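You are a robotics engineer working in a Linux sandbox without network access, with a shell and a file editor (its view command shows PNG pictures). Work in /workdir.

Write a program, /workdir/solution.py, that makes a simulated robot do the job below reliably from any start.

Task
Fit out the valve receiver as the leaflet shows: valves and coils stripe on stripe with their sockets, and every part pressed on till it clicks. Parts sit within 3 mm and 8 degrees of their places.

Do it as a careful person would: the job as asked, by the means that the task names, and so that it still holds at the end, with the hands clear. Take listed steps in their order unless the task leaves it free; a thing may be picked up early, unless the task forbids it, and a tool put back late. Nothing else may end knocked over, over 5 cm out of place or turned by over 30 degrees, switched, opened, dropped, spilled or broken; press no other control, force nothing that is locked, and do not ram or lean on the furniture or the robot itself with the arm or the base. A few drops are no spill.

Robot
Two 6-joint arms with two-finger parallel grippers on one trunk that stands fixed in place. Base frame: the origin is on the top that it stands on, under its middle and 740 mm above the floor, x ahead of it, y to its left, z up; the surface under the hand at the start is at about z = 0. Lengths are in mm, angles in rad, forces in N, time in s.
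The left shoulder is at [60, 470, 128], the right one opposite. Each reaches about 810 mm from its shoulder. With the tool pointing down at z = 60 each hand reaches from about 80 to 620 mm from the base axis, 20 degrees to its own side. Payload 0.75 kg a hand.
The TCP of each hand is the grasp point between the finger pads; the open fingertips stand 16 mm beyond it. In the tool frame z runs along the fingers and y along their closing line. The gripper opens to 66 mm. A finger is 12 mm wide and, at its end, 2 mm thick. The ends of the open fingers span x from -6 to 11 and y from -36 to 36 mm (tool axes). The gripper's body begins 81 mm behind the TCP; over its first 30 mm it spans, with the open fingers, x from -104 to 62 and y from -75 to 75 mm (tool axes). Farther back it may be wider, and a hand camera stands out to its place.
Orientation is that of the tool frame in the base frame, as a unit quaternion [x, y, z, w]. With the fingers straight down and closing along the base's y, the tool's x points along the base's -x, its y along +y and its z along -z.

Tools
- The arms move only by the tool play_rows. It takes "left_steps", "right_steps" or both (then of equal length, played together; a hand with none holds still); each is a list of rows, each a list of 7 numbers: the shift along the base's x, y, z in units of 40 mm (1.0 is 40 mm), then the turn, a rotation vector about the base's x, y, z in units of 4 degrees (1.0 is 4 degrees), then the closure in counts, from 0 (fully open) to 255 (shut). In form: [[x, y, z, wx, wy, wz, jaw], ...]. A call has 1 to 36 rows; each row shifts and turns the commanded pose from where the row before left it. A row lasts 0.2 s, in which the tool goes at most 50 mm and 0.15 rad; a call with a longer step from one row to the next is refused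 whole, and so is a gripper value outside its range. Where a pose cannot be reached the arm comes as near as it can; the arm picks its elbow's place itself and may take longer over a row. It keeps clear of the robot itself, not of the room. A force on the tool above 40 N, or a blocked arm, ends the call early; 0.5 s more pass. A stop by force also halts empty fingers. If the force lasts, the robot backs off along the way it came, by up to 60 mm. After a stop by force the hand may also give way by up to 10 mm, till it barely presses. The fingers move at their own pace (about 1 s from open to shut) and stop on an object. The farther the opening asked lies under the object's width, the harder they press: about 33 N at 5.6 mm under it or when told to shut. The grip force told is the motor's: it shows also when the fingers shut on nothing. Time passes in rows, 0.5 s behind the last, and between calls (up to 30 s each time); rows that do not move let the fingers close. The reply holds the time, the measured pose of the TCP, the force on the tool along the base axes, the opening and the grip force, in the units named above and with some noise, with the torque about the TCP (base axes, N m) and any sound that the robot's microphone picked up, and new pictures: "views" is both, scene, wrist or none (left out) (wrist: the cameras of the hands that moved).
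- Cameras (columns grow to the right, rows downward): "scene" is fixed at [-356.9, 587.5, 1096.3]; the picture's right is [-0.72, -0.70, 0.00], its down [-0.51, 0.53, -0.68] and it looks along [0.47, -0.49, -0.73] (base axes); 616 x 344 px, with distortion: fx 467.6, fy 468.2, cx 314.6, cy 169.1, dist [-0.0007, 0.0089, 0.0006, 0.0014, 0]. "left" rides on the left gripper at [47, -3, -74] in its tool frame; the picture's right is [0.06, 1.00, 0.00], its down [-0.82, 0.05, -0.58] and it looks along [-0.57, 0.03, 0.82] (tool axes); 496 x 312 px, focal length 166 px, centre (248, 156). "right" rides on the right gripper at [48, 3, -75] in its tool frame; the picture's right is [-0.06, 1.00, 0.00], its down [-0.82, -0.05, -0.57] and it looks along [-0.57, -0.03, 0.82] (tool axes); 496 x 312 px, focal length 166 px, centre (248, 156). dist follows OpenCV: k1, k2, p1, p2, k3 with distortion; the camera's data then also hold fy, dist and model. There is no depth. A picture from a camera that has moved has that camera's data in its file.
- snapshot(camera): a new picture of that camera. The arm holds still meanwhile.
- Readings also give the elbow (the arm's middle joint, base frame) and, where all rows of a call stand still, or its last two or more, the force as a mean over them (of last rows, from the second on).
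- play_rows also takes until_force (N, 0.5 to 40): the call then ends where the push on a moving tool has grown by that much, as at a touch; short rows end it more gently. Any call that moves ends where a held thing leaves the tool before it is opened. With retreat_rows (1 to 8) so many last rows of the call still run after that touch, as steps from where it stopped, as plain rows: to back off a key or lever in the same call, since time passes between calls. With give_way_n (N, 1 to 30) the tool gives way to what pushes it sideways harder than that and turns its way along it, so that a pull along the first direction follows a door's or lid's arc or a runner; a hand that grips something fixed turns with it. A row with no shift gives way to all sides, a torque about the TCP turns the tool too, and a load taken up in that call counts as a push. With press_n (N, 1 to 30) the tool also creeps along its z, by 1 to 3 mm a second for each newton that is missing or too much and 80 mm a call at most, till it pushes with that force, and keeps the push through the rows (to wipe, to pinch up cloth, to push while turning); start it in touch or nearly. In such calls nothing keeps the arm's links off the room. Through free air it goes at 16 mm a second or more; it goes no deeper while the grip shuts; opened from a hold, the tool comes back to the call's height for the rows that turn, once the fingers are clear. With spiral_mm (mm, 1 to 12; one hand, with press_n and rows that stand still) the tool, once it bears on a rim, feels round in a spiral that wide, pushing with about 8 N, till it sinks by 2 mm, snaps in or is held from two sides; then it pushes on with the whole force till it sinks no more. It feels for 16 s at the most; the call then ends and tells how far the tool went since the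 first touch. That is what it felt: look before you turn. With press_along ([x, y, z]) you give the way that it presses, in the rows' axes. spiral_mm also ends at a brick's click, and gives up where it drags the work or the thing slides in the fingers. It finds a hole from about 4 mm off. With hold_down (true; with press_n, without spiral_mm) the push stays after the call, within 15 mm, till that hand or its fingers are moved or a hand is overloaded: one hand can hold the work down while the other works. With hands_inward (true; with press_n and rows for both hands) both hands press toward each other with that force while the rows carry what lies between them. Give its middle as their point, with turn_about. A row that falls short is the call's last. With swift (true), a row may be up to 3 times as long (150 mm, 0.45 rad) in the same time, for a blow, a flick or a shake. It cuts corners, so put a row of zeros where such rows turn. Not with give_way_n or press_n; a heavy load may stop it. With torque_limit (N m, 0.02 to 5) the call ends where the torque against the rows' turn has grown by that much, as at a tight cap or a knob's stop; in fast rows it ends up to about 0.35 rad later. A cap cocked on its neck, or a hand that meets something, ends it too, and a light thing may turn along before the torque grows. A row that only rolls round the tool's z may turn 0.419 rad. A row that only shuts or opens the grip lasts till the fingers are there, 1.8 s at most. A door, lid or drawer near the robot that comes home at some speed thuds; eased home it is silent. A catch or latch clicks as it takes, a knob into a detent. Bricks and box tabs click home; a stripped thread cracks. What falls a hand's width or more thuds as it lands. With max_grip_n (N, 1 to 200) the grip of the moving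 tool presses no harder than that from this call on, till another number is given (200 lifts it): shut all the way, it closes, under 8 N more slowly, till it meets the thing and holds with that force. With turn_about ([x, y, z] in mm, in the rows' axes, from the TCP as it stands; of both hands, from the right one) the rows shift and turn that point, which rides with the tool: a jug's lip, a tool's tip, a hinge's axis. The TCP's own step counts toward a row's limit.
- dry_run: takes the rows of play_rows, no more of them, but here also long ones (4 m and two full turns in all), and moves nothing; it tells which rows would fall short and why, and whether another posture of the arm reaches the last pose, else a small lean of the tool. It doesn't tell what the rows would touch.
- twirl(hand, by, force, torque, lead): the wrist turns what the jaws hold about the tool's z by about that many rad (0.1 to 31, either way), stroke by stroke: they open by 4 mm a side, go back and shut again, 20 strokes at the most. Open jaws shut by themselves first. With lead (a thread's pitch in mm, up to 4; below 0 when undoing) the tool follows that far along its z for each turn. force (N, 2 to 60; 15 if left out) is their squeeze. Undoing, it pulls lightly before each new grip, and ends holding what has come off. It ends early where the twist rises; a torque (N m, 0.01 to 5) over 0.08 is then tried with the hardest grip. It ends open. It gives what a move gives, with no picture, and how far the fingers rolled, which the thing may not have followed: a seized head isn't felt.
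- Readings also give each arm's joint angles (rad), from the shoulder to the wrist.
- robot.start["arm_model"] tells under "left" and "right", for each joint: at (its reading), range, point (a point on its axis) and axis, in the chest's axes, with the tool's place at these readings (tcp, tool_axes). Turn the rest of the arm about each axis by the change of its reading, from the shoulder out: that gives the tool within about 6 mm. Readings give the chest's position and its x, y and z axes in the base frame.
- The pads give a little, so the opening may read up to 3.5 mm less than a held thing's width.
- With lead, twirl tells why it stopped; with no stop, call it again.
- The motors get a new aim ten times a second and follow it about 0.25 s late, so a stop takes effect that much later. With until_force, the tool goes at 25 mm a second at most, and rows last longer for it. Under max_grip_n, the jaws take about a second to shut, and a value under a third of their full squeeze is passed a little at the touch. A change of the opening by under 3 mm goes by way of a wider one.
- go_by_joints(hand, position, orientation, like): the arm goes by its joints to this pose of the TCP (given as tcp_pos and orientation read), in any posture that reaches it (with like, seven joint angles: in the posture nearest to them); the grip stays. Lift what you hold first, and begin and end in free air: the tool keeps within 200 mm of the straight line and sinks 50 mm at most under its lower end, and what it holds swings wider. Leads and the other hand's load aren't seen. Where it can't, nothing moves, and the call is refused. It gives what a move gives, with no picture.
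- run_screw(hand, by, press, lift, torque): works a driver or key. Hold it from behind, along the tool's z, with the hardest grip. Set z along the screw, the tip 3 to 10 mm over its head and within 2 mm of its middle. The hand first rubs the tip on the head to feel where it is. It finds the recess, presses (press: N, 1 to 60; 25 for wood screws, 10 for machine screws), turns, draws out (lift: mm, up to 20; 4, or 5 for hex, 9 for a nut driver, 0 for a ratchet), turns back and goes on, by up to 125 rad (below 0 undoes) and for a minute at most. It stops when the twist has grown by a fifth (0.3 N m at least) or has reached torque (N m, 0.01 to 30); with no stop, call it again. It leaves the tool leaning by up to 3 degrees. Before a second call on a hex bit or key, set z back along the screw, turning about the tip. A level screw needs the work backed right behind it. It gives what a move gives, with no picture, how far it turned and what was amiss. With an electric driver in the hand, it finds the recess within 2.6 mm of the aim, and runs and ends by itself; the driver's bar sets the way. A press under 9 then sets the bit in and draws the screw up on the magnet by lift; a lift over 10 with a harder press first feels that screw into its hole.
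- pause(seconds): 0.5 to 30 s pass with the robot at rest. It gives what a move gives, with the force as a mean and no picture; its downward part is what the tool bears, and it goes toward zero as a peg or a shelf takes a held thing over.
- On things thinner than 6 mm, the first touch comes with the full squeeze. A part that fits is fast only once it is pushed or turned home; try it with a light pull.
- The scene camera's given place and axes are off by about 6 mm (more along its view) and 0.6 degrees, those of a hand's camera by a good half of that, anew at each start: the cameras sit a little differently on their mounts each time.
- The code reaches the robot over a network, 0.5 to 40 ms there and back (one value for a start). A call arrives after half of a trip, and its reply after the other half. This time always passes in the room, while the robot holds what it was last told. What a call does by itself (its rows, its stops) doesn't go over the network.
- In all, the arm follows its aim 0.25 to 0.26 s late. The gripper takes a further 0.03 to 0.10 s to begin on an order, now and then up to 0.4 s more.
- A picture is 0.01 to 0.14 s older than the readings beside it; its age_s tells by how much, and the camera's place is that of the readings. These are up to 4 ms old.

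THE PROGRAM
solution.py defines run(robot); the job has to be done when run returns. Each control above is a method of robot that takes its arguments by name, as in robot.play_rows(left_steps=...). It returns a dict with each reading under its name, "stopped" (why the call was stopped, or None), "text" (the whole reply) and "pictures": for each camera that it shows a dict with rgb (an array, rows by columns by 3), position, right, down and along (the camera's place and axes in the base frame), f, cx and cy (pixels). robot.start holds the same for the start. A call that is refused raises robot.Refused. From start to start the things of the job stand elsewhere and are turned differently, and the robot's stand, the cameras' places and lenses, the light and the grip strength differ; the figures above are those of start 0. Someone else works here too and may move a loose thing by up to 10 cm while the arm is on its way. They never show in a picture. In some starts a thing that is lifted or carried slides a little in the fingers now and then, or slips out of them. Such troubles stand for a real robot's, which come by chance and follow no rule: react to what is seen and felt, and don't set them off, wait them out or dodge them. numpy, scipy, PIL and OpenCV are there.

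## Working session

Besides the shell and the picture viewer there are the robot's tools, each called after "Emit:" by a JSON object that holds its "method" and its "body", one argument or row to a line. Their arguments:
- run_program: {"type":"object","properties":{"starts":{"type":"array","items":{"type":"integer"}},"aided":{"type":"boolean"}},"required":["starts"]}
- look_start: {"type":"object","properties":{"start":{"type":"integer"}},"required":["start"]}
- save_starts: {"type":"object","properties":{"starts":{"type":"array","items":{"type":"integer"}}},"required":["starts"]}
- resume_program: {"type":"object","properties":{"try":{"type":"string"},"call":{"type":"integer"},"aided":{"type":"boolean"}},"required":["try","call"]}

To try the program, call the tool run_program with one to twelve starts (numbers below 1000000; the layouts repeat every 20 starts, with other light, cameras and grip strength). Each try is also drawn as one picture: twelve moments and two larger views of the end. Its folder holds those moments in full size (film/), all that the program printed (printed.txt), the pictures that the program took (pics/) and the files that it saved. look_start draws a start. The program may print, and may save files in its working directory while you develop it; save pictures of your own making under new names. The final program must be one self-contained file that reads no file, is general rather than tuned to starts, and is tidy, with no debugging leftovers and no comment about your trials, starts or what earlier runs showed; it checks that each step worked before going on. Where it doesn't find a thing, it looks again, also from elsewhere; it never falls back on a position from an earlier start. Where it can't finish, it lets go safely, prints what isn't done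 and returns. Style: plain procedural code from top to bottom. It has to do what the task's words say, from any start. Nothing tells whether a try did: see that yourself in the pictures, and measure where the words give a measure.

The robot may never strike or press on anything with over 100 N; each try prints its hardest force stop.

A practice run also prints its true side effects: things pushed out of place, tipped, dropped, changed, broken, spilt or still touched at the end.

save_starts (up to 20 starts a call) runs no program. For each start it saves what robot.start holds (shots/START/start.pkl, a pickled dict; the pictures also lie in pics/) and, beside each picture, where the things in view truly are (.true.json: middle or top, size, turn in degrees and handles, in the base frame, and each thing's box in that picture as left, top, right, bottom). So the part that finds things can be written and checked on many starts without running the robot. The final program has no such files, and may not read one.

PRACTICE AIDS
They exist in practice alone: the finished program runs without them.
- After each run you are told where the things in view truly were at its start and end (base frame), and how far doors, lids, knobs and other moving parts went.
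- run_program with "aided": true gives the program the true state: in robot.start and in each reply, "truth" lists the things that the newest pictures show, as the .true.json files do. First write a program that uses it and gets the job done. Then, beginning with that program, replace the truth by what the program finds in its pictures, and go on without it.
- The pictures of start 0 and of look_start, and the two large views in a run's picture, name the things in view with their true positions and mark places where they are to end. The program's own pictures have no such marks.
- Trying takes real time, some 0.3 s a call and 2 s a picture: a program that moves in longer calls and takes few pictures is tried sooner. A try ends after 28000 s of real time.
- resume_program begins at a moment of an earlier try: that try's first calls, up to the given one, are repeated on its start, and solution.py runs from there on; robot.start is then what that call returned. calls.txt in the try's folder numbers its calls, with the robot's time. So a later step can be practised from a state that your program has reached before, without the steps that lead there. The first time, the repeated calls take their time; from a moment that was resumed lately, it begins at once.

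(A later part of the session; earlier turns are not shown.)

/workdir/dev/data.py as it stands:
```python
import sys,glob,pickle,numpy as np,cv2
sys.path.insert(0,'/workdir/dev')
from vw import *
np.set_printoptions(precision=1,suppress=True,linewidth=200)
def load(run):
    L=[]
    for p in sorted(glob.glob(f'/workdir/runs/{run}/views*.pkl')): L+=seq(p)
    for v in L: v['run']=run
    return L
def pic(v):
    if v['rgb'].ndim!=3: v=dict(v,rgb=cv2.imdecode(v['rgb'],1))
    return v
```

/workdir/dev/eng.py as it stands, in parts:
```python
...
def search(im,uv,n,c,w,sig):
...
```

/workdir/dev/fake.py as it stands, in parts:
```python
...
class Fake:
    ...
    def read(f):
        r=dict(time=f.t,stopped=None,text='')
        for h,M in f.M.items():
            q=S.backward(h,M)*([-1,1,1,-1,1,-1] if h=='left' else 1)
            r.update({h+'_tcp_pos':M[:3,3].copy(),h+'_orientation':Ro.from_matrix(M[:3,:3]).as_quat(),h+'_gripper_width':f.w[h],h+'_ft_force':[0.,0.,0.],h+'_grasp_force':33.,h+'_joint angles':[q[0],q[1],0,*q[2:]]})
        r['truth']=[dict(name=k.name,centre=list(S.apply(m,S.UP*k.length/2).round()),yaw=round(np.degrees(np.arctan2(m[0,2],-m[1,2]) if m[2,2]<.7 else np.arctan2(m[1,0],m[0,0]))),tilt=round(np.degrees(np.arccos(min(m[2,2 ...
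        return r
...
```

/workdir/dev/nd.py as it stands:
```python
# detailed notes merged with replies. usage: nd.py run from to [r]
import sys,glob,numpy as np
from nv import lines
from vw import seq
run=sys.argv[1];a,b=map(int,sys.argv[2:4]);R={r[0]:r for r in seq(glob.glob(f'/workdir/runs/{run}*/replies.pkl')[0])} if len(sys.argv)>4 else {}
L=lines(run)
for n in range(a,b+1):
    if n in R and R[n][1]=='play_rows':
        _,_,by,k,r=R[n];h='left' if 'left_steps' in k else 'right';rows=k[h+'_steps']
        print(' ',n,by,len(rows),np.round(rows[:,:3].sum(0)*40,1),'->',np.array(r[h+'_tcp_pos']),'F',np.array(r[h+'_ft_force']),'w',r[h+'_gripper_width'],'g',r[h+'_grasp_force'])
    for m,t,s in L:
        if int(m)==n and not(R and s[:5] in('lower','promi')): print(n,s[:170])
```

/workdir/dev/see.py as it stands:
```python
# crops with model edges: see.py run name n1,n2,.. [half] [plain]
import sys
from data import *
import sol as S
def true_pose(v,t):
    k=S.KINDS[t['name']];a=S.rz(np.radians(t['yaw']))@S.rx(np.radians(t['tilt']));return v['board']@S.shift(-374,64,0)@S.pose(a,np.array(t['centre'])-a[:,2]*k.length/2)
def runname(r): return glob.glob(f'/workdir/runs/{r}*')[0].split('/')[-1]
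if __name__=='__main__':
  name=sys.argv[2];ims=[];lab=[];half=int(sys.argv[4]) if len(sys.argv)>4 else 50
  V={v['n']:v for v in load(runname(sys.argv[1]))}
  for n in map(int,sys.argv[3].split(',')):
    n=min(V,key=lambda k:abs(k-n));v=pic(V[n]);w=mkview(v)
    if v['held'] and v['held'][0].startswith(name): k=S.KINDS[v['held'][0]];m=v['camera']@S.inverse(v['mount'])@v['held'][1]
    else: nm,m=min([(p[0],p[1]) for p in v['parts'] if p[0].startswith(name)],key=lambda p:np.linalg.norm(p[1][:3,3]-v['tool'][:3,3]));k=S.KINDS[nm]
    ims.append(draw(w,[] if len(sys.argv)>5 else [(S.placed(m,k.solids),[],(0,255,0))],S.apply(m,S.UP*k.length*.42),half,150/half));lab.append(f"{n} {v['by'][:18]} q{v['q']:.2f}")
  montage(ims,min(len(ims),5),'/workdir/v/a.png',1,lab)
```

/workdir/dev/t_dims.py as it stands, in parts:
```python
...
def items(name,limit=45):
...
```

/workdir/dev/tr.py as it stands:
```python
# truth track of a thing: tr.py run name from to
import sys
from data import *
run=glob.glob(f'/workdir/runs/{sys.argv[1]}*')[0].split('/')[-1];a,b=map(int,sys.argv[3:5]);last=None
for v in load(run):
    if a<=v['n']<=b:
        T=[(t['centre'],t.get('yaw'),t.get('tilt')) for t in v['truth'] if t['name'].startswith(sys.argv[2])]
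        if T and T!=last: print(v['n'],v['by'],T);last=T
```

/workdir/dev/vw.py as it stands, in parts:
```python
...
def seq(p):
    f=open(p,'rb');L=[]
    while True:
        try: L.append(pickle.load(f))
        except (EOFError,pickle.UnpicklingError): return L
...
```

Emit:
{"method": "run_program", "body": {
  "starts": [509,512,513,514,517,519,523,535],
  "aided": true
}}

```text
start 509: the program ran to its end; ended at 1263 s after 700 calls; force stops 0; side effects: none; picture: runs/039_start509/film.png
truly, at the start (base frame, mm): small valve middle [221.0, 74.0, 24.0], turned 25.0 degrees; small valve middle [523.0, -78.0, 24.0], turned 40.0 degrees; tall valve middle [500.0, -347.0, 30.0], turned -119.0 degrees; black metal valve middle [187.0, -257.0, 42.0], turned -52.0 degrees; red coil middle [308.0, -331.0, 25.0], turned -174.0 degrees; green coil middle [402.0, -263.0, 25.0], turned -27.0 degrees; blue crystal middle [203.0, 30.0, 10.0], turned -14.0 degrees; yellow crystal middle [174.0, -94.0, 5.0], turned -22.0 degrees; screening can middle [613.0, 182.0, 47.0], turned 8.0 degrees; fluted knob middle [110.0, 133.0, 11.0], turned 99.0 degrees; screening can middle [508.0, 7.0, 56.0], turned -62.0 degrees; fluted knob middle [247.0, -37.0, 20.0], turned -14.0 degrees; receiver chassis middle [374.0, -64.0, 65.0], turned -90.0 degrees; blue work board middle [374.0, -64.0, 13.0], turned -90.0 degrees; green t-shirt middle [328.0, -518.0, 42.0], its own corners (two of the hem, then the upper outer ends) [[292.0, -397.0, 2.0], [195.0, -551.0, 11.0], [265.0, -576.0, 11.0], [342.0, -465.0, 1.0]], the middle of its top edge [277.0, -623.0, 8.0], 12% lying open; orange t-shirt middle [278.0, 398.0, 51.0], its own corners (two of the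 hem, then the upper outer ends) [[279.0, 484.0, 1.0], [250.0, 446.0, 2.0], [187.0, 320.0, 1.0], [208.0, 464.0, 1.0]], the middle of its top edge [241.0, 344.0, 77.0], 11% lying open
truly, at the end (base frame, mm): tall valve middle [372.0, -50.0, 117.0], turned -90.0 degrees; black metal valve middle [366.0, -120.0, 103.0], turned -90.0 degrees; red coil middle [432.0, -12.0, 101.0], turned -88.0 degrees; green coil middle [374.0, 20.0, 101.0], turned -91.0 degrees; blue crystal middle [312.0, -24.0, 81.0], turned 90.0 degrees; yellow crystal middle [312.0, -80.0, 81.0], turned 91.0 degrees; screening can middle [432.0, 52.0, 106.0], turned 39.0 degrees; fluted knob middle [316.0, -164.0, 76.0], turned -8.0 degrees; screening can middle [432.0, -76.0, 106.0], turned -93.0 degrees; fluted knob middle [316.0, 48.0, 76.0], turned -58.0 degrees; orange t-shirt middle [278.0, 398.0, 51.0], its own corners (two of the hem, then the upper outer ends) [[279.0, 484.0, 1.0], [250.0, 446.0, 2.0], [187.0, 320.0, 1.0], [208.0, 464.0, 1.0]], the middle of its top edge [241.0, 344.0, 77.0], 11% lying open; green t-shirt middle [328.0, -518.0, 42.0], its own corners (two of the hem, then the upper outer ends) [[292.0, -397.0, 2.0], [195.0, -551.0, 11.0], [265.0, -576.0, 11.0], [342.0, -465.0, 1.0]], the middle of its top edge [277.0, -623.0, 8.0], 12% lying open; grey caddy middle [319.0, 688.0, 21.0], turned -90.0 degrees; folded blue t-shirt middle [583.0, 387.0, 29.0], turned -89.0 degrees; folded blue t-shirt middle [588.0, 393.0, 10.0], turned -91.0 degrees; receiver chassis middle [374.0, -64.0, 65.0], turned -90.0 degrees
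Every part is pressed home.
real 1368 cpu 213 calls 700 views 153 seated 12

start 512: the program ran to its end; ended at 1167 s after 610 calls; force stops 0; side effects: none; picture: runs/039_start512/film.png
truly, at the start (base frame, mm): small valve middle [146.0, 45.0, 15.0], turned -10.0 degrees; small valve middle [549.0, -85.0, 15.0], turned 2.0 degrees; tall valve middle [445.0, -369.0, 22.0], turned 75.0 degrees; black metal valve middle [550.0, -325.0, 42.0], turned 2.0 degrees; red coil middle [245.0, -71.0, 25.0], turned 34.0 degrees; green coil middle [177.0, -59.0, 40.0], turned 121.0 degrees; blue crystal middle [192.0, -304.0, 5.0], turned -10.0 degrees; yellow crystal middle [378.0, -388.0, 5.0], turned -179.0 degrees; screening can middle [557.0, 189.0, 47.0], turned -99.0 degrees; fluted knob middle [241.0, 219.0, 20.0], turned 30.0 degrees; screening can middle [488.0, 152.0, 56.0], turned 35.0 degrees; fluted knob middle [315.0, 122.0, 20.0], turned 150.0 degrees; receiver chassis middle [374.0, -64.0, 65.0], turned -90.0 degrees; blue work board middle [374.0, -64.0, 13.0], turned -90.0 degrees; green t-shirt middle [328.0, -518.0, 42.0], its own corners (two of the hem, then the upper outer ends) [[292.0, -397.0, 2.0], [195.0, -551.0, 11.0], [265.0, -576.0, 11.0], [342.0, -465.0, 1.0]], the middle of its top edge [277.0, -623.0, 8.0], 12% lying open; receiver leaflet middle [659.0, -64.0, 133.0], turned -90.0 degrees
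truly, at the end (base frame, mm): tall valve middle [372.0, -50.0, 117.0], turned -89.0 degrees; black metal valve middle [366.0, -120.0, 103.0], turned -88.0 degrees; red coil middle [432.0, -12.0, 101.0], turned -89.0 degrees; green coil middle [374.0, 20.0, 101.0], turned -90.0 degrees; blue crystal middle [312.0, -24.0, 81.0], turned -89.0 degrees; yellow crystal middle [312.0, -80.0, 81.0], turned -91.0 degrees; screening can middle [432.0, -76.0, 106.0], turned -162.0 degrees; fluted knob middle [316.0, 48.0, 76.0], turned 27.0 degrees; screening can middle [432.0, 52.0, 106.0], turned 51.0 degrees; fluted knob middle [316.0, -164.0, 76.0], turned -116.0 degrees; orange t-shirt middle [278.0, 398.0, 51.0], its own corners (two of the hem, then the upper outer ends) [[279.0, 484.0, 1.0], [250.0, 446.0, 2.0], [187.0, 320.0, 1.0], [208.0, 464.0, 1.0]], the middle of its top edge [241.0, 344.0, 77.0], 11% lying open; green t-shirt middle [329.0, -518.0, 42.0], its own corners (two of the hem, then the upper outer ends) [[292.0, -397.0, 2.0], [195.0, -550.0, 11.0], [265.0, -576.0, 11.0], [342.0, -465.0, 1.0]], the middle of its top edge [277.0, -623.0, 8.0], 12% lying open; grey caddy middle [319.0, 688.0, 21.0], turned -90.0 degrees; folded blue t-shirt middle [583.0, 387.0, 29.0], turned -89.0 degrees; folded blue t-shirt middle [588.0, 393.0, 10.0], turned -91.0 degrees; receiver chassis middle [374.0, -64.0, 65.0], turned -90.0 degrees
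Every part is pressed home.
real 1339 cpu 229 calls 610 views 136 seated 12

start 513: the program ran to its end; ended at 1026 s after 582 calls; force stops 0; side effects: none; picture: runs/039_start513/film.png
truly, at the start (base frame, mm): small valve middle [490.0, 112.0, 24.0], turned 180.0 degrees; small valve middle [499.0, -119.0, 24.0], turned 179.0 degrees; tall valve middle [311.0, -340.0, 30.0], turned 68.0 degrees; black metal valve middle [495.0, -384.0, 42.0], turned -139.0 degrees; red coil middle [236.0, -257.0, 27.0], turned -101.0 degrees; green coil middle [504.0, -15.0, 25.0], turned -1.0 degrees; blue crystal middle [264.0, -186.0, 14.0], turned -60.0 degrees; yellow crystal middle [533.0, -247.0, 14.0], turned -22.0 degrees; screening can middle [431.0, 197.0, 56.0], turned 36.0 degrees; fluted knob middle [198.0, 229.0, 11.0], turned 46.0 degrees; screening can middle [295.0, 141.0, 56.0], turned -104.0 degrees; fluted knob middle [151.0, -90.0, 11.0], turned 106.0 degrees; receiver chassis middle [374.0, -64.0, 65.0], turned -90.0 degrees; blue work board middle [374.0, -64.0, 13.0], turned -90.0 degrees; orange t-shirt middle [278.0, 398.0, 51.0], its own corners (two of the hem, then the upper outer ends) [[279.0, 484.0, 1.0], [250.0, 446.0, 2.0], [187.0, 320.0, 1.0], [207.0, 464.0, 1.0]], the middle of its top edge [241.0, 344.0, 77.0], 11% lying open; receiver leaflet middle [659.0, -64.0, 133.0], turned -90.0 degrees
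truly, at the end (base frame, mm): tall valve middle [371.0, -50.0, 117.0], turned -89.0 degrees; black metal valve middle [365.0, -120.0, 103.0], turned -89.0 degrees; red coil middle [431.0, -12.0, 101.0], turned -89.0 degrees; green coil middle [373.0, 20.0, 101.0], turned -88.0 degrees; blue crystal middle [311.0, -24.0, 81.0], turned 90.0 degrees; yellow crystal middle [311.0, -80.0, 81.0], turned 90.0 degrees; screening can middle [431.0, 52.0, 106.0], turned -11.0 degrees; fluted knob middle [315.0, -164.0, 76.0], turned 14.0 degrees; screening can middle [431.0, -76.0, 106.0], turned -134.0 degrees; fluted knob middle [315.0, 48.0, 76.0], turned 136.0 degrees; orange t-shirt middle [278.0, 398.0, 51.0], its own corners (two of the hem, then the upper outer ends) [[279.0, 484.0, 1.0], [250.0, 446.0, 2.0], [187.0, 320.0, 1.0], [207.0, 464.0, 1.0]], the middle of its top edge [241.0, 344.0, 77.0], 11% lying open; green t-shirt middle [329.0, -518.0, 42.0], its own corners (two of the hem, then the upper outer ends) [[293.0, -397.0, 2.0], [195.0, -551.0, 11.0], [266.0, -576.0, 11.0], [343.0, -464.0, 1.0]], the middle of its top edge [277.0, -623.0, 8.0], 12% lying open; grey caddy middle [319.0, 688.0, 21.0], turned -90.0 degrees; folded blue t-shirt middle [582.0, 387.0, 29.0], turned -89.0 degrees; folded blue t-shirt middle [588.0, 394.0, 10.0], turned -91.0 degrees; receiver chassis middle [373.0, -64.0, 65.0], turned -90.0 degrees
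Every part is pressed home.
real 1245 cpu 187 calls 582 views 124 seated 12

start 514: the program ran to its end; ended at 1050 s after 587 calls; force stops 0; side effects: none; picture: runs/039_start514/film.png
truly, at the start (base frame, mm): small valve middle [141.0, 119.0, 15.0], turned -3.0 degrees; small valve middle [272.0, 179.0, 24.0], turned -149.0 degrees; tall valve middle [281.0, -282.0, 31.0], turned 95.0 degrees; black metal valve middle [207.0, -219.0, 22.0], turned -89.0 degrees; red coil middle [374.0, -334.0, 51.0], turned 150.0 degrees; green coil middle [227.0, -87.0, 24.0], turned 62.0 degrees; blue crystal middle [448.0, -388.0, 5.0], turned 103.0 degrees; yellow crystal middle [528.0, -294.0, 14.0], turned 127.0 degrees; screening can middle [522.0, 198.0, 56.0], turned -18.0 degrees; fluted knob middle [519.0, -38.0, 20.0], turned 180.0 degrees; screening can middle [449.0, 145.0, 56.0], turned -137.0 degrees; fluted knob middle [116.0, -18.0, 11.0], turned -63.0 degrees; orange t-shirt middle [278.0, 398.0, 51.0], its own corners (two of the hem, then the upper outer ends) [[279.0, 484.0, 1.0], [250.0, 446.0, 2.0], [187.0, 320.0, 1.0], [208.0, 464.0, 1.0]], the middle of its top edge [241.0, 344.0, 77.0], 11% lying open; green t-shirt middle [328.0, -518.0, 42.0], its own corners (two of the hem, then the upper outer ends) [[292.0, -397.0, 2.0], [195.0, -551.0, 11.0], [265.0, -576.0, 11.0], [342.0, -465.0, 1.0]], the middle of its top edge [277.0, -623.0, 8.0], 12% lying open; folded blue t-shirt middle [583.0, 387.0, 29.0], turned -89.0 degrees; folded blue t-shirt middle [588.0, 393.0, 10.0], turned -91.0 degrees
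truly, at the end (base frame, mm): tall valve middle [372.0, -50.0, 117.0], turned -90.0 degrees; black metal valve middle [366.0, -120.0, 103.0], turned -88.0 degrees; red coil middle [432.0, -12.0, 101.0], turned -87.0 degrees; green coil middle [373.0, 20.0, 101.0], turned -88.0 degrees; blue crystal middle [312.0, -24.0, 81.0], turned -89.0 degrees; yellow crystal middle [312.0, -80.0, 81.0], turned 90.0 degrees; screening can middle [432.0, -76.0, 106.0], turned -35.0 degrees; fluted knob middle [315.0, 48.0, 76.0], turned -179.0 degrees; screening can middle [431.0, 52.0, 106.0], turned -118.0 degrees; fluted knob middle [316.0, -164.0, 76.0], turned 106.0 degrees; orange t-shirt middle [278.0, 398.0, 51.0], its own corners (two of the hem, then the upper outer ends) [[279.0, 484.0, 1.0], [250.0, 446.0, 2.0], [187.0, 320.0, 1.0], [208.0, 464.0, 1.0]], the middle of its top edge [241.0, 344.0, 77.0], 11% lying open; green t-shirt middle [329.0, -518.0, 42.0], its own corners (two of the hem, then the upper outer ends) [[292.0, -397.0, 2.0], [195.0, -551.0, 11.0], [265.0, -576.0, 11.0], [342.0, -465.0, 1.0]], the middle of its top edge [277.0, -623.0, 8.0], 12% lying open; folded blue t-shirt middle [583.0, 387.0, 29.0], turned -89.0 degrees; folded blue t-shirt middle [588.0, 393.0, 10.0], turned -91.0 degrees; grey caddy middle [319.0, 688.0, 21.0], turned -90.0 degrees; receiver chassis middle [374.0, -64.0, 65.0], turned -90.0 degrees
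Every part is pressed home.
real 1279 cpu 194 calls 587 views 124 seated 12

start 517: the program ran to its end; ended at 1330 s after 717 calls; force stops 0; side effects: none; picture: runs/039_start517/film.png
truly, at the start (base frame, mm): small valve middle [199.0, 285.0, 15.0], turned 109.0 degrees; small valve middle [451.0, 122.0, 24.0], turned 69.0 degrees; tall valve middle [304.0, -329.0, 30.0], turned -95.0 degrees; black metal valve middle [525.0, -160.0, 25.0], turned 85.0 degrees; red coil middle [229.0, -137.0, 25.0], turned 6.0 degrees; green coil middle [557.0, -364.0, 40.0], turned 149.0 degrees; blue crystal middle [215.0, -79.0, 14.0], turned 92.0 degrees; yellow crystal middle [193.0, -363.0, 5.0], turned -67.0 degrees; screening can middle [335.0, 272.0, 20.0], turned 0.0 degrees; fluted knob middle [514.0, 2.0, 20.0], turned -165.0 degrees; screening can middle [163.0, 3.0, 20.0], turned 78.0 degrees; fluted knob middle [504.0, 136.0, 20.0], turned 121.0 degrees; receiver chassis middle [374.0, -64.0, 65.0], turned -90.0 degrees; blue work board middle [374.0, -64.0, 13.0], turned -90.0 degrees; orange t-shirt middle [278.0, 398.0, 51.0], its own corners (two of the hem, then the upper outer ends) [[279.0, 484.0, 1.0], [250.0, 446.0, 2.0], [188.0, 321.0, 2.0], [207.0, 464.0, 1.0]], the middle of its top edge [241.0, 345.0, 77.0], 11% lying open; receiver leaflet middle [659.0, -64.0, 133.0], turned -90.0 degrees
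truly, at the end (base frame, mm): tall valve middle [372.0, -50.0, 117.0], turned -88.0 degrees; black metal valve middle [366.0, -120.0, 103.0], turned -89.0 degrees; red coil middle [432.0, -12.0, 101.0], turned -89.0 degrees; green coil middle [374.0, 20.0, 101.0], turned -90.0 degrees; blue crystal middle [312.0, -24.0, 81.0], turned 90.0 degrees; yellow crystal middle [312.0, -80.0, 81.0], turned 91.0 degrees; screening can middle [432.0, -76.0, 106.0], turned 8.0 degrees; fluted knob middle [316.0, -164.0, 76.0], turned 118.0 degrees; screening can middle [432.0, 52.0, 106.0], turned 76.0 degrees; fluted knob middle [316.0, 48.0, 76.0], turned 139.0 degrees; orange t-shirt middle [278.0, 398.0, 51.0], its own corners (two of the hem, then the upper outer ends) [[279.0, 484.0, 1.0], [250.0, 446.0, 2.0], [187.0, 320.0, 1.0], [207.0, 464.0, 1.0]], the middle of its top edge [242.0, 344.0, 76.0], 11% lying open; green t-shirt middle [329.0, -518.0, 42.0], its own corners (two of the hem, then the upper outer ends) [[293.0, -397.0, 2.0], [195.0, -551.0, 11.0], [266.0, -576.0, 11.0], [343.0, -464.0, 1.0]], the middle of its top edge [277.0, -623.0, 8.0], 12% lying open; folded blue t-shirt middle [582.0, 387.0, 29.0], turned -89.0 degrees; folded blue t-shirt middle [588.0, 394.0, 10.0], turned -91.0 degrees; receiver chassis middle [374.0, -64.0, 65.0], turned -90.0 degrees
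Every part is pressed home.
real 1635 cpu 256 calls 717 views 157 seated 12

start 519: the program ran to its end; ended at 1490 s after 703 calls; force stops 0; side effects: none; picture: runs/039_start519/film.png
truly, at the start (base frame, mm): small valve middle [321.0, 280.0, 15.0], turned 1.0 degrees; small valve middle [202.0, 104.0, 41.0], turned -37.0 degrees; tall valve middle [506.0, -126.0, 30.0], turned 93.0 degrees; black metal valve middle [543.0, -372.0, 42.0], turned -159.0 degrees; red coil middle [179.0, -83.0, 40.0], turned -95.0 degrees; green coil middle [470.0, -281.0, 25.0], turned -89.0 degrees; blue crystal middle [210.0, -349.0, 13.0], turned -127.0 degrees; yellow crystal middle [221.0, -170.0, 14.0], turned -46.0 degrees; screening can middle [588.0, 202.0, 20.0], turned -88.0 degrees; fluted knob middle [144.0, 84.0, 11.0], turned 155.0 degrees; screening can middle [249.0, 46.0, 56.0], turned -179.0 degrees; fluted knob middle [515.0, -2.0, 20.0], turned 48.0 degrees; receiver chassis middle [374.0, -64.0, 65.0], turned -90.0 degrees; blue work board middle [374.0, -64.0, 13.0], turned -90.0 degrees; green t-shirt middle [329.0, -518.0, 42.0], its own corners (two of the hem, then the upper outer ends) [[293.0, -397.0, 2.0], [195.0, -551.0, 11.0], [266.0, -576.0, 11.0], [343.0, -464.0, 1.0]], the middle of its top edge [277.0, -623.0, 8.0], 12% lying open; orange t-shirt middle [278.0, 398.0, 51.0], its own corners (two of the hem, then the upper outer ends) [[279.0, 484.0, 1.0], [250.0, 446.0, 2.0], [187.0, 320.0, 1.0], [207.0, 464.0, 1.0]], the middle of its top edge [241.0, 345.0, 77.0], 11% lying open
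truly, at the end (base frame, mm): tall valve middle [372.0, -50.0, 117.0], turned -90.0 degrees; black metal valve middle [366.0, -120.0, 103.0], turned -89.0 degrees; red coil middle [381.0, -11.0, 75.0], turned -63.0 degrees; green coil middle [373.0, 20.0, 101.0], turned -88.0 degrees; blue crystal middle [312.0, -24.0, 81.0], turned 88.0 degrees; yellow crystal middle [312.0, -80.0, 81.0], turned 91.0 degrees; screening can middle [432.0, -76.0, 106.0], turned -127.0 degrees; fluted knob middle [316.0, -164.0, 76.0], turned 94.0 degrees; screening can middle [431.0, 52.0, 106.0], turned 158.0 degrees; fluted knob middle [315.0, 48.0, 76.0], turned 96.0 degrees; orange t-shirt middle [278.0, 398.0, 51.0], its own corners (two of the hem, then the upper outer ends) [[279.0, 484.0, 1.0], [250.0, 446.0, 2.0], [187.0, 319.0, 1.0], [207.0, 464.0, 1.0]], the middle of its top edge [242.0, 344.0, 76.0], 12% lying open; green t-shirt middle [329.0, -518.0, 42.0], its own corners (two of the hem, then the upper outer ends) [[293.0, -397.0, 2.0], [195.0, -551.0, 11.0], [266.0, -576.0, 11.0], [343.0, -464.0, 1.0]], the middle of its top edge [277.0, -623.0, 8.0], 12% lying open; grey caddy middle [319.0, 688.0, 21.0], turned -90.0 degrees; folded blue t-shirt middle [582.0, 387.0, 29.0], turned -89.0 degrees; folded blue t-shirt middle [588.0, 394.0, 10.0], turned -91.0 degrees; receiver chassis middle [374.0, -64.0, 65.0], turned -90.0 degrees
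Not fitted: red coil
real 1691 cpu 362 calls 703 views 179 seated 11

start 523: the program ran to its end; ended at 1155 s after 623 calls; force stops 0; side effects: none; picture: runs/039_start523/film.png
truly, at the start (base frame, mm): small valve middle [267.0, 129.0, 24.0], turned -82.0 degrees; small valve middle [204.0, -5.0, 21.0], turned 79.0 degrees; tall valve middle [237.0, -411.0, 22.0], turned 115.0 degrees; black metal valve middle [496.0, -404.0, 42.0], turned 119.0 degrees; red coil middle [480.0, -252.0, 52.0], turned 154.0 degrees; green coil middle [327.0, -324.0, 25.0], turned 29.0 degrees; blue crystal middle [192.0, -119.0, 5.0], turned 179.0 degrees; yellow crystal middle [531.0, -252.0, 14.0], turned -140.0 degrees; screening can middle [508.0, 53.0, 56.0], turned 168.0 degrees; fluted knob middle [85.0, 167.0, 11.0], turned 66.0 degrees; fluted knob middle [553.0, 176.0, 11.0], turned -96.0 degrees; receiver chassis middle [374.0, -64.0, 65.0], turned -90.0 degrees; blue work board middle [374.0, -64.0, 13.0], turned -90.0 degrees; green t-shirt middle [328.0, -518.0, 42.0], its own corners (two of the hem, then the upper outer ends) [[291.0, -397.0, 3.0], [195.0, -551.0, 11.0], [265.0, -576.0, 11.0], [342.0, -465.0, 1.0]], the middle of its top edge [277.0, -623.0, 8.0], 12% lying open; orange t-shirt middle [278.0, 398.0, 51.0], its own corners (two of the hem, then the upper outer ends) [[279.0, 484.0, 1.0], [250.0, 446.0, 2.0], [187.0, 320.0, 1.0], [208.0, 464.0, 1.0]], the middle of its top edge [241.0, 344.0, 77.0], 11% lying open; receiver leaflet middle [666.0, -81.0, 133.0], turned -91.0 degrees
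truly, at the end (base frame, mm): tall valve middle [372.0, -50.0, 117.0], turned -89.0 degrees; black metal valve middle [366.0, -120.0, 103.0], turned -89.0 degrees; red coil middle [432.0, -12.0, 101.0], turned -90.0 degrees; green coil middle [374.0, 20.0, 101.0], turned -90.0 degrees; blue crystal middle [312.0, -24.0, 81.0], turned 88.0 degrees; yellow crystal middle [312.0, -80.0, 81.0], turned 90.0 degrees; screening can middle [432.0, 52.0, 106.0], turned -134.0 degrees; fluted knob middle [316.0, 48.0, 76.0], turned 96.0 degrees; screening can middle [432.0, -76.0, 106.0], turned 151.0 degrees; fluted knob middle [316.0, -164.0, 76.0], turned 84.0 degrees; orange t-shirt middle [278.0, 398.0, 51.0], its own corners (two of the hem, then the upper outer ends) [[279.0, 484.0, 1.0], [250.0, 446.0, 2.0], [187.0, 320.0, 1.0], [208.0, 464.0, 1.0]], the middle of its top edge [241.0, 344.0, 77.0], 11% lying open; green t-shirt middle [329.0, -518.0, 42.0], its own corners (two of the hem, then the upper outer ends) [[292.0, -397.0, 2.0], [195.0, -551.0, 11.0], [265.0, -576.0, 11.0], [342.0, -465.0, 1.0]], the middle of its top edge [277.0, -623.0, 8.0], 12% lying open; grey caddy middle [319.0, 688.0, 21.0], turned -90.0 degrees; folded blue t-shirt middle [583.0, 387.0, 29.0], turned -89.0 degrees; folded blue t-shirt middle [588.0, 393.0, 10.0], turned -91.0 degrees; receiver chassis middle [374.0, -64.0, 65.0], turned -90.0 degrees
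Every part is pressed home.
real 1360 cpu 202 calls 623 views 139 seated 12

start 535: the program ran to its end; ended at 1293 s after 713 calls; force stops 0; side effects: none; picture: runs/039_start535/film.png
truly, at the start (base frame, mm): small valve middle [467.0, 169.0, 24.0], turned 53.0 degrees; small valve middle [154.0, 129.0, 15.0], turned 91.0 degrees; tall valve middle [526.0, -374.0, 21.0], turned 128.0 degrees; black metal valve middle [509.0, -164.0, 24.0], turned -82.0 degrees; red coil middle [203.0, -10.0, 40.0], turned -50.0 degrees; green coil middle [320.0, -327.0, 24.0], turned 1.0 degrees; blue crystal middle [425.0, -293.0, 14.0], turned -117.0 degrees; yellow crystal middle [408.0, -326.0, 14.0], turned 79.0 degrees; screening can middle [301.0, 131.0, 56.0], turned 13.0 degrees; fluted knob middle [196.0, 229.0, 11.0], turned -4.0 degrees; screening can middle [503.0, 21.0, 56.0], turned 11.0 degrees; fluted knob middle [225.0, -182.0, 20.0], turned -106.0 degrees; receiver chassis middle [374.0, -64.0, 65.0], turned -90.0 degrees; blue work board middle [374.0, -64.0, 13.0], turned -90.0 degrees; orange t-shirt middle [278.0, 398.0, 51.0], its own corners (two of the hem, then the upper outer ends) [[279.0, 484.0, 1.0], [250.0, 446.0, 2.0], [187.0, 320.0, 1.0], [208.0, 464.0, 1.0]], the middle of its top edge [241.0, 344.0, 77.0], 11% lying open; receiver leaflet middle [659.0, -64.0, 133.0], turned -90.0 degrees
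truly, at the end (base frame, mm): tall valve middle [372.0, -50.0, 117.0], turned -90.0 degrees; black metal valve middle [366.0, -120.0, 103.0], turned -88.0 degrees; red coil middle [432.0, -12.0, 101.0], turned -90.0 degrees; green coil middle [374.0, 20.0, 101.0], turned -88.0 degrees; blue crystal middle [312.0, -24.0, 81.0], turned -89.0 degrees; yellow crystal middle [312.0, -80.0, 81.0], turned 90.0 degrees; screening can middle [432.0, 52.0, 106.0], turned 65.0 degrees; fluted knob middle [316.0, 48.0, 76.0], turned 133.0 degrees; screening can middle [432.0, -76.0, 106.0], turned -20.0 degrees; fluted knob middle [316.0, -164.0, 76.0], turned -165.0 degrees; orange t-shirt middle [278.0, 398.0, 51.0], its own corners (two of the hem, then the upper outer ends) [[279.0, 484.0, 1.0], [250.0, 446.0, 2.0], [187.0, 320.0, 1.0], [208.0, 464.0, 1.0]], the middle of its top edge [241.0, 344.0, 77.0], 11% lying open; green t-shirt middle [328.0, -518.0, 42.0], its own corners (two of the hem, then the upper outer ends) [[292.0, -397.0, 2.0], [195.0, -551.0, 11.0], [265.0, -576.0, 11.0], [342.0, -465.0, 1.0]], the middle of its top edge [277.0, -623.0, 8.0], 12% lying open; grey caddy middle [319.0, 688.0, 21.0], turned -90.0 degrees; folded blue t-shirt middle [583.0, 387.0, 29.0], turned -89.0 degrees; folded blue t-shirt middle [588.0, 393.0, 10.0], turned -91.0 degrees; receiver chassis middle [374.0, -64.0, 65.0], turned -90.0 degrees
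Every part is pressed home.
real 1480 cpu 219 calls 713 views 160 seated 12
```

```bash
cd /workdir/dev; python3 tr.py 039_start519 "red coil" 0 720 | cut -c1-120 | head -30; python3 nv.py 039_start519 | grep -n "red\|drag\|STEP" | cut -c1-220 | head -30
```

```text
3 meet_receiver/<genexpr> [([179.0, -83.0, 40.0], -95.0, 0)]
295 check_grip/pick_up [([178.0, -80.0, 107.0], -95.0, 1)]
297 check_grip/press_home [([433.0, -15.0, 129.0], -90.0, 1)]
311 leave_seated/press_home [([382.0, -10.0, 77.0], -72.0, 92)]
519 check_grip/press_home [([382.0, -10.0, 77.0], -71.0, 92)]
627 look_over/survey [([381.0, -11.0, 75.0], -63.0, 89)]
14:281 red coi 11r: .45
15:283 red coi 14r: . . o65ssll shut-1^ g |295 FIT13 g ssllllp!pO !!None pop -0.20 left[0.0 0.0 0.0]sslll
16:318 again red coil 14.26 4
17:319 LOST red coil [432.0 -14.0 101.0] P332(0.69) P338(0.79) #5
31:589 LOST red coil [382.9 -11.9 76.1] P603(0.48) P614(0.57) P619(0.58)
32:619 red coi 123l: . . o49
33:625 drag [-32.0 0.0 0.0] None
34:625 LOST red coil [383.1 -12.5 75.2] P637(0.59) P643(0.63) P649(0.63)
35:649 drag [-32.0 0.0 0.0] None
36:649 LOST red coil [381.6 -12.8 75.3] P662(0.48) P673(0.57) P679(0.64)
37:679 drag [-16.0 27.7 0.0] None
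38:679 LOST red coil [382.1 -12.9 75.2] P691(0.56) P697(0.61) P703(0.61)
39:703 drag [-16.0 27.7 0.0] None
```

```bash
cd /workdir/dev; python3 nd.py 039_start519 283 320 r | grep -v "share" | cut -c1-170 | head -90; python3 see.py 039_start519 "red coil" 297,311,315,332,338 90 plain 2>&1 | head -3
```

```text
283 seen [2.8 2.0 -1.1] [-1.0 1.2 -7.0] stripe 0.76 -89.61 1.00
283 choice red coil 13.99 right (180,-82,76 h8 l30 r0) 62.03
  284 travel 9 [57.9 38.8 77.1] -> [183.  -72.3 144.3] F [ 0.1 -4.8 -0.7] w 65.7 g 0.1
285 seen [-2.2 -1.6 -0.3] [0.7 -1.2 -0.0] stripe 0.76 -89.61 1.00
  286 travel 3 [ -6.3  -8.2 -40.4] -> [178.7 -79.1 108.2] F [0.6 1.3 1.7] w 65.7 g 0.0
287 seen [-0.1 0.2 1.3] [0.2 -0.1 1.0] stripe 1.50 -89.70 1.00
287 pick open 65.00 pose [179.6 -84.7 -0.1] [-0.00 0.00 1.00]
  288 swoop 7 [  0.4   1.2 -18.6] -> [176.4 -77.1  89.4] F [-0.2  0.9  2.1] w 65.7 g 0.0
288 swoop [-2.4 0.6 8.0] [0.1 -0.1 0.3] 2.10
  289 swoop 7 [ 2.4 -0.6 -4. ] -> [178.8 -78.   85.3] F [-0.7  1.1  1.6] w 65.7 g 0.1
289 swoop [0.1 -0.2 3.9] [0.2 0.2 0.1] 1.60
  290 lower 3 [ 0.   0.  -3.1] -> [179.4 -77.8  82.4] F [-0.6  1.1  3. ] w 65.7 g 0.0
  291 lower 3 [ 0.   0.  -2.5] -> [179.4 -77.8  80.5] F [-0.8  0.3  2.4] w 65.7 g 0.1
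  292 set_opening 2 [0. 0. 0.] -> [180.1 -78.2  79.8] F [1.3 0.  2.6] w 29.4 g 32.9
292 shut 29.40 expected 30.00
  293 lift_off 3 [ 0.  0. 20.] -> [179.5 -82.9  87.2] F [-0.2  0.8 -3.7] w 29.4 g 33.6
293 lift [-1.3 -7.2 7.3] -5.30
  294 rise 2 [ 0.   3.4 59.6] -> [179.9 -75.4 147.1] F [-0.1  0.3 -2.8] w 29.4 g 32.6
295    true held [-1.4 -0.5 0.9] -95.00 1
295 grip 0.42 29.40 [39.3 0.3 65.7] [-0.53 -0.00 -0.85] stripe 1.48 -89.23
295 target 12.78 True [432.0 -14.0 61.0] [0.00 0.00 1.00]
  296 travel 12 [252.9  62.2  25.8] -> [433.6 -12.  167.4] F [5.5 9.9 1.5] w 29.4 g 33.1
297    true held [-1.1 -0.1 0.9] -90.00 1
297 grip 0.42 29.40 [40.4 0.6 65.4] [-0.55 -0.01 -0.84] stripe 1.58 -88.84
297 line up (429,-14,137 h13 l33 r0) True
  298 swoop 7 [-3.4  2.8 -4. ] -> [428.   -6.8 163.8] F [5.1 8.3 0.8] w 29.4 g 33.5
298 swoop [-1.9 1.9 8.2] [-0.2 -0.1 0.2] 0.80
  299 swoop 7 [ 2.  -2.1 -4.2] -> [430.2  -9.3 159.4] F [5.7 8.2 2.1] w 29.4 g 32.8
299 swoop [0.3 -0.6 3.8] [-0.2 -0.1 0.0] 2.10
  300 lower 3 [ 0.  0. -6.] -> [430.  -10.1 153.9] F [3.6 6.9 0.6] w 29.4 g 33.0
  301 lower 3 [ 0.  0. -6.] -> [429.7  -9.1 150.1] F [4.4 8.6 1.5] w 29.4 g 32.8
  302 lower 3 [ 0.  0. -6.] -> [429.8  -9.2 146.4] F [3.4 7.  1.1] w 29.4 g 32.8
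  303 lower 3 [ 0.   0.  -4.6] -> [429.8  -9.3 143.5] F [3.2 6.8 1.4] w 29.4 g 32.8
  304 rock 7 [-1.8 -1.3 -6.8] -> [427.1  -9.6 140.2] F [0.1 1.9 3.3] w 29.4 g 33.6
304 push [-3.2 -0.8 -3.3] [-0.4 0.3 -0.1] 1.20
  305 rock 7 [-0.5 -1.  -6.8] -> [430.6  -8.5 139.6] F [3.1 7.5 8.8] w 29.5 g 33.1
305 !! play_rows None snap
305 push [0.6 0.6 -3.9] [-0.1 0.1 -0.0] 6.70
  306 rock 7 [ 4.   3.8 13.6] -> [430.7  -8.5 139.6] F [ 0.  -0.6 -3.3] w 29.5 g 33.2
  307 set_opening 2 [0. 0. 0.] -> [431.4  -9.  139.5] F [1.8 2.1 0.2] w 35.5 g 0.0
307 opened [2.0 0.3 -1.1] True
307 way out 35.50 [-35.0 -8.3 20.0]
  308 set_opening 2 [0. 0. 0.] -> [431.5  -9.1 139.5] F [ 1.6  2.9 -0.5] w 35.5 g 0.1
  309 slide 6 [-37.1  -9.2  32.7] -> [397.4 -17.8 169.8] F [ 3.7  7.6 -0.5] w 35.5 g 0.1
309 !! play_rows None pop
  310 rise 2 [ 0.1  2.2 49.9] -> [397.4 -16.4 213.8] F [ 0.9  1.7 -2.5] w 35.5 g 0.0
311 left [0.0 0.0 0.0] [0.0 0.0 0.0]
  312 travel 14 [ 37.9   5.5 -34.4] -> [431.9 -12.8 194.4] F [-7.  -7.8 -3.1] w 1.2 g 0.1
  314 swoop 7 [ -0.3   1.4 -26. ] -> [433.   -8.8 166.1] F [4.3 5.3 2.3] w 1.2 g 0.1
314 swoop [1.6 2.5 5.5] [-0.4 0.3 -0.1] 2.30
  315 swoop 7 [-1.6 -2.5 -1.5] -> [431.  -11.2 155.1] F [8.  9.3 1.4] w 1.2 g 0.1
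315 swoop [-0.4 0.0 -5.5] [-0.8 0.6 -0.1] 1.40
  316 lower 3 [ 0.  0. -6.] -> [431.3 -11.1 150.9] F [7.1 9.6 2.4] w 1.2 g 0.0
  317 lower 3 [ 0.  0. -6.] -> [430.8 -11.9 144.2] F [6.  7.5 1.6] w 1.2 g 0.1
  318 lower 3 [ 0.   0.  -2.5] -> [431.1 -12.1 142.4] F [5.9 8.2 0.5] w 1.2 g 0.0
318 again red coil 14.26 4
  319 rise 3 [ 3.1  1.  65.9] -> [432.7 -11.9 217.6] F [-5.8 -7.9 -4.2] w 1.2 g 0.2
319 LOST red coil [432.0 -14.0 101.0]
  320 travel 13 [-147.2 -422.8   48.2] -> [ 290.4 -432.6  274.5] F [3.7 0.7 2.9] w 1.2 g 0.1
Traceback (most recent call last):
  File "/workdir/dev/see.py", line 14, in <module>
    else: nm,m=min([(p[0],p[1]) for p in v['parts'] if p[0].startswith(name)],key=lambda p:np.linalg.norm(p[1][:3,3]-v['tool'][:3,3]));k=S.KINDS[nm]
```

```bash
cd /workdir/dev; cat > t_wo.py <<'E'
import sys,glob,re,numpy as np,collections
out=collections.defaultdict(list)
for d in sorted(glob.glob('/workdir/runs/0*')):
    if not glob.glob(d+'/notes.txt'): continue
    for l in open(d+'/notes.txt'):
        w=l.split()
        if len(w)<3 or not w[0].isdigit(): continue
        if w[2]=='choice': kind=' '.join(w[3:5]);pad=float(w[-1])
        if w[2]=='line': ln=re.search(r'\((.*)\)',l).group(1).split()
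        if w[2]=='way':
            s=np.array(re.search(r'\[(.*)\]',l).group(1).split(),float);out[kind].append((round(pad),round(float(w[4])),round(np.hypot(*s[:2])),ln[1],ln[2],d.split('/')[-1][:3]+':'+d.split('start')[1],w[0]))
for k,v in out.items():
    print(k,len(v),dict(sorted(collections.Counter(x[1:3] for x in v).items())))
for x in sorted(out['red coil']): print(*x,end=' | ')
E
python3 t_wo.py | cut -c1-2200
```

```text
small valve 78 {(45, 0): 1, (57, 0): 1, (58, 0): 13, (59, 0): 9, (60, 0): 4, (61, 0): 9, (62, 0): 35, (63, 0): 6}
screening can 78 {(58, 36): 1, (66, 0): 73, (66, 24): 1, (66, 36): 3}
red coil 39 {(36, 36): 9, (37, 36): 6, (39, 36): 4, (40, 36): 7, (41, 36): 2, (42, 24): 1, (43, 36): 2, (44, 24): 1, (44, 36): 6, (61, 12): 1}
green coil 39 {(40, 36): 1, (61, 0): 10, (61, 12): 2, (62, 0): 18, (62, 12): 2, (62, 24): 1, (63, 0): 5}
tall valve 39 {(43, 36): 1, (46, 36): 1, (52, 36): 1, (55, 0): 1, (57, 24): 1, (57, 36): 1, (58, 0): 1, (58, 24): 3, (59, 24): 6, (60, 0): 5, (61, 0): 3, (62, 12): 1, (63, 12): 2, (64, 12): 1, (65, 12): 3, (65, 24): 1, (66, 0): 1, (66, 12): 5, (66, 24): 1}
black metal 38 {(38, 36): 1, (43, 0): 2, (44, 0): 1, (44, 24): 2, (48, 0): 1, (49, 0): 6, (49, 12): 1, (49, 24): 3, (49, 36): 1, (50, 0): 5, (50, 12): 1, (50, 24): 2, (54, 12): 3, (56, 0): 6, (56, 12): 1, (57, 0): 1, (62, 12): 1}
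yellow crystal 39 {(51, 0): 10, (52, 0): 27, (53, 0): 2}
blue crystal 41 {(19, 36): 2, (38, 0): 16, (39, 0): 8, (39, 24): 1, (40, 0): 9, (40, 24): 1, (45, 0): 2, (45, 12): 1, (45, 24): 1}
fluted knob 78 {(33, 36): 1, (34, 36): 1, (37, 12): 1, (38, 12): 1, (41, 36): 1, (42, 0): 1, (42, 24): 2, (42, 36): 1, (43, 24): 2, (44, 36): 1, (46, 12): 1, (46, 24): 1, (47, 0): 1, (48, 12): 1, (48, 24): 2, (59, 0): 2, (60, 0): 25, (60, 12): 1, (61, 0): 22, (62, 0): 10}
20 39 36 h-1 l52 039:535 324 | 20 39 36 h-3 l52 038:505 375 | 20 39 36 h0 l51 036:415 262 | 20 40 36 h-1 l52 038:511 338 | 20 40 36 h1 l50 037:510 328 | 20 40 36 h2 l52 039:509 355 | 20 43 36 h0 l52 039:513 353 | 20 44 36 h0 l50 030:278 262 | 20 44 36 h0 l50 038:506 329 | 20 44 36 h0 l51 036:417 330 | 20 44 36 h0 l52 037:515 276 | 20 44 36 h1 l51 037:518 280 | 20 44 36 h1 l52 036:416 552 | 22 61 12 h44 l24 036:419 399 | 33 40 36 h0 l52 037:503 308 | 33 43 36 h0 l53 037:516 410 | 34 42 24 h0 l68 026:104 500 | 34 44 24 h0 l67 038:504 340 | 62 36 36 h-14 l33 026:105 283 | 62 36 36 h13 l33 039:519 307 | 62 36 36 h14 l31 026:102 324 | 62 36 36 h14 l33 038:508 269 | 62 36 36 h15 l32 030:108 267 | 62 37 36 h13 l33 039:517 346 | 62 39 36 h0 l32 026:101 330 | 62 40 36 h-1 l30 039:512 386 | 62 40 36 h0 l33 030:270 318 | 62 40 36 h0 l34 039:514 297 | 62 41 36 h0 l33 036:412 317 | 62 41 36 h0 l33 037:507 271 | 63 36 36 h13 l22 038:502 308 | 63 36 36 h14 l21 030:107 304 | 63 36 36 h14 l22 030:106 287 | 63 36 36 h15 l22 038:500 275 | 63 37 36 h14 l23 038:501 360 | 63 37 36 h14 l25 036:409 305 | 63 37 36 h15 l23 030:100 294 | 63 37 36 h16 l20 026:103 324 | 63 37 36 h28 l25 039:523 292 | 
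```

```bash
cd /workdir/dev; cat > t_wo2.py <<'E'
import sys,glob,re,numpy as np,collections
from vw import seq
out=collections.defaultdict(list)
for d in sorted(glob.glob('/workdir/runs/0*')):
    if not glob.glob(d+'/notes.txt') or 'way out' not in open(d+'/notes.txt').read(): continue
    R={r[0]:r for r in seq(d+'/replies.pkl')}
    for l in open(d+'/notes.txt'):
        w=l.split()
        if len(w)<3 or not w[0].isdigit(): continue
        if w[2]=='choice': kind=' '.join(w[3:5]);pad=float(w[-1])
        if w[2]=='way':
            n=int(w[0]);s=np.array(re.search(r'\[(.*)\]',l).group(1).split(),float)
            if n+2 not in R or R[n+2][2]!='slide': continue
            h='left' if 'left_steps' in R[n+2][3] else 'right';p=[np.array(R[n+i][4][h+'_tcp_pos']) for i in(1,2)]
            out[kind,pad>50,np.hypot(*s[:2])>20,h].append(p[1]-p[0]-s)
for k,v in sorted(out.items()):
    if len(v)>3: print(k,len(v),np.round(np.mean(v,0),1),np.round(np.std(v,0),1),np.round(np.max(v,0),1))
E
python3 t_wo2.py | cut -c1-200|head -30; cat rep.py | head -30
```

```text
('black metal', False, np.False_, 'right') 6 [10.2 -8.5  3.2] [5.5 4.4 1.3] [15.5  0.9  5. ]
('black metal', False, np.True_, 'right') 8 [1.  1.5 7.1] [0.9 2.8 5.4] [ 1.9  5.6 15.9]
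('black metal', True, np.False_, 'right') 23 [0.2 1.1 4.4] [1.  1.3 2.2] [1.8 3.4 7.7]
('blue crystal', False, np.False_, 'left') 6 [-0.7 -1.8  1.8] [1.4 1.4 2.8] [0.7 0.2 4.1]
('blue crystal', False, np.False_, 'right') 30 [0.2 0.7 2.9] [0.5 1.4 2.4] [1.3 2.2 8.8]
('fluted knob', False, np.False_, 'left') 45 [ 0.3 -1.7  2.7] [1.7 1.4 2.6] [2.9 2.1 7.4]
('fluted knob', False, np.False_, 'right') 21 [0.5 1.8 4.4] [0.7 0.8 1.1] [1.8 3.2 6.4]
('fluted knob', False, np.True_, 'left') 11 [-1.7 -2.5  0.7] [1.6 0.9 1.9] [ 1.3 -0.6  3.2]
('green coil', False, np.False_, 'left') 7 [ 0.6 -2.3  2.6] [1.  1.3 1.5] [ 2.1 -0.5  5.1]
('green coil', False, np.False_, 'right') 29 [-0.3  1.4  2.1] [1.4 1.4 3.2] [2.6 3.3 9.3]
('red coil', False, np.True_, 'left') 7 [-0.4 -2.2  4.6] [1.1 1.6 6.9] [ 1.  -0.  18.8]
('red coil', False, np.True_, 'right') 10 [0.6 0.9 2.7] [0.6 0.9 2.2] [2.1 2.6 6.8]
('red coil', True, np.True_, 'right') 20 [-0.  -0.3  0.7] [1.  1.4 6.2] [ 1.9  2.9 13.8]
('screening can', False, np.False_, 'left') 4 [ 0.8 -0.7  3.2] [0.8 0.7 2.1] [2.2 0.2 5.2]
('screening can', True, np.False_, 'left') 48 [ 0.7 -0.9  2. ] [1.3 1.9 3.9] [3.5 4.9 9.9]
('screening can', True, np.False_, 'right') 18 [1.3 0.8 3.8] [1.7 1.1 2.8] [ 4.6  2.9 11.2]
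('small valve', False, np.False_, 'left') 37 [ 0.1 -1.7  2.3] [1.2 1.3 3.3] [ 2.3  1.2 13.3]
('small valve', False, np.False_, 'right') 35 [0.5 1.3 4. ] [1.2 1.4 4.2] [ 2.2  3.8 12.5]
('small valve', True, np.False_, 'left') 4 [ 1.  -1.5  2.7] [0.6 1.2 2.1] [1.5 0.3 5. ]
('tall valve', False, np.False_, 'right') 6 [-1.3  0.7  3.7] [1.6 1.1 1.8] [0.4 2.7 6.9]
('tall valve', False, np.True_, 'right') 16 [0.3 0.8 3.8] [1.2 1.6 2.8] [ 3.9  4.2 10. ]
('tall valve', True, np.False_, 'right') 17 [0.6 1.3 4.2] [1.  1.3 2.7] [ 3.1  3.2 10.3]
('yellow crystal', False, np.False_, 'right') 37 [0.2 0.6 3.5] [0.5 1.9 2.7] [1.4 4.  9.6]
# restore the program's state from a logged view
from see import *
cv2.setNumThreads(1)
def restore(v,against=False):
    v=pic(v);w=S.world;w.board=v['board'];w.receiver=S.placed(w.board,S.receiver_solids());w.parts=[];w.fixtures=[]
    hand=S.Record(side=v['side'],held=None,grip=np.eye(4))
    for name,m,stripe,seated,held in v['parts']:
        p=S.new_part(S.KINDS[name],m);p.stripe=stripe;p.seated=seated;p.ends=1;w.parts.append(p)
        if held: p.hand=hand;hand.held=p;hand.grip=v['held'][1]
    view=mkview(v);view.quality=v['q']
    if against: S.set_against(view)
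    return hand,view
def TRUE(v): return S.shift(374,-64,0)@S.inverse(v['board'])
def error(v,kind,m):
    """true minus estimated: centre, tilt, yaw"""
    m=TRUE(v)@m;c=S.apply(m,S.UP*kind.length/2);T=[t for t in v['truth'] if t['name']==kind.name]
    if not T: return None
    t=min(T,key=lambda t:np.linalg.norm(c-t['centre']))
    return np.array(t['centre'])-c,t['tilt'],np.degrees(np.arccos(m[2,2].clip(-1,1))),t['yaw'],np.degrees(np.arctan2(m[1,0],m[0,0]))
def runs(pattern): return [p.split('/')[-1] for p in sorted(glob.glob(f'/workdir/runs/{pattern}*'))]
def desc(M): return '(%d,%d,%d h%d l%d r%d)'%(*M[:3,3],np.degrees(np.arctan2(-M[0,1],M[1,1])),np.degrees(np.arctan2(-M[2,0],-M[2,2])),np.degrees(np.arcsin(M[2,1])))
def full(run,n):
    """whole world at the last view up to call n"""
    run=runname(run);V=[v for v in load(run) if v['n']<=n];hand,view=restore(V[-1]);w=S.world
    w.heights=np.load(f'/workdir/runs/{run}/heights.npy').astype(np.float32);w.hands={}
    R=[];f=open(f'/workdir/runs/{run}/replies.pkl','rb');w.reading={}
    while 1:
        try:r=pickle.load(f)
        except EOFError:break
        if r[0]<=n: w.reading.update(r[4])
```

```bash
cd /workdir/dev; cat t_out.py | head -30; sed -n 30,45p rep.py
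```

```text
# way_out on logged releases
from rep import *
from nv import lines
import re
for run in sum([runs(p) for p in sys.argv[1:]],[]):
    L=lines(run);out=[]
    opened=[int(n) for n,t,s in L if s.startswith('opened') and s.endswith('True')]
    for n in opened:
        w=full(run,n);hand=[h for h in w.hands.values() if h.held][0];p=hand.held
        m=S.tool(hand);q=m@hand.grip
        seats=[S.seat_of(k) for k in S.steps_for(p)];seat=min(seats,key=lambda s:np.linalg.norm(s[:3,3]-q[:3,3]))
        p.pose=S.pose(q[:3,:3],seat[:3,3]);old=S.roomiest(S.terrain(),p.kind,m,p.kind.widest-2)[0]
        width,away=S.way_out(hand);step=S.difference(away,m)[3:]
        def clear(width,step):
            path=S.pose(position=np.vstack([np.linspace(0,step,12),np.linspace(step,step+90*S.UP,30)]))@m
            pts=S.apply(path,S.finger_points(width)).reshape(-1,3)
            return S.distance(S.part_solids(),pts).min(),S.distance(S.placed(p.pose,p.kind.hull),pts).min()
        out.append('%s %s w%.0f(%.0f,%.0f)>w%.0f b%.0f(%.0f,%.0f)'%(p.kind.name[:5],desc(m).split(' ',1)[1].rsplit(' ',1)[0],old,*clear(old,20*S.UP),width,np.hypot(*step[:2]),*clear(width,step)))
    print(run);print('  '+'\n  '.join(' | '.join(out[i:i+3]) for i in range(0,len(out),3)))
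        if r[0]<=n: w.reading.update(r[4])
    for side in ('left','right'):
        v=[v for v in V if v['side']==side][-1]
        w.hands[side]=S.Record(side=side,errors=v['errors'],held=hand.held if side==hand.side else None,grip=hand.grip if side==hand.side else np.eye(4),jaw=0,slack=np.zeros(6),idle=0,mount=v['mount'])
    for p in w.parts:
        if p.hand: p.hand=w.hands[hand.side]
    return w
def named(name): return [p for p in S.world.parts if p.kind.name.startswith(name)]
import pickle
np.set_printoptions(precision=1,suppress=True,linewidth=200)
```

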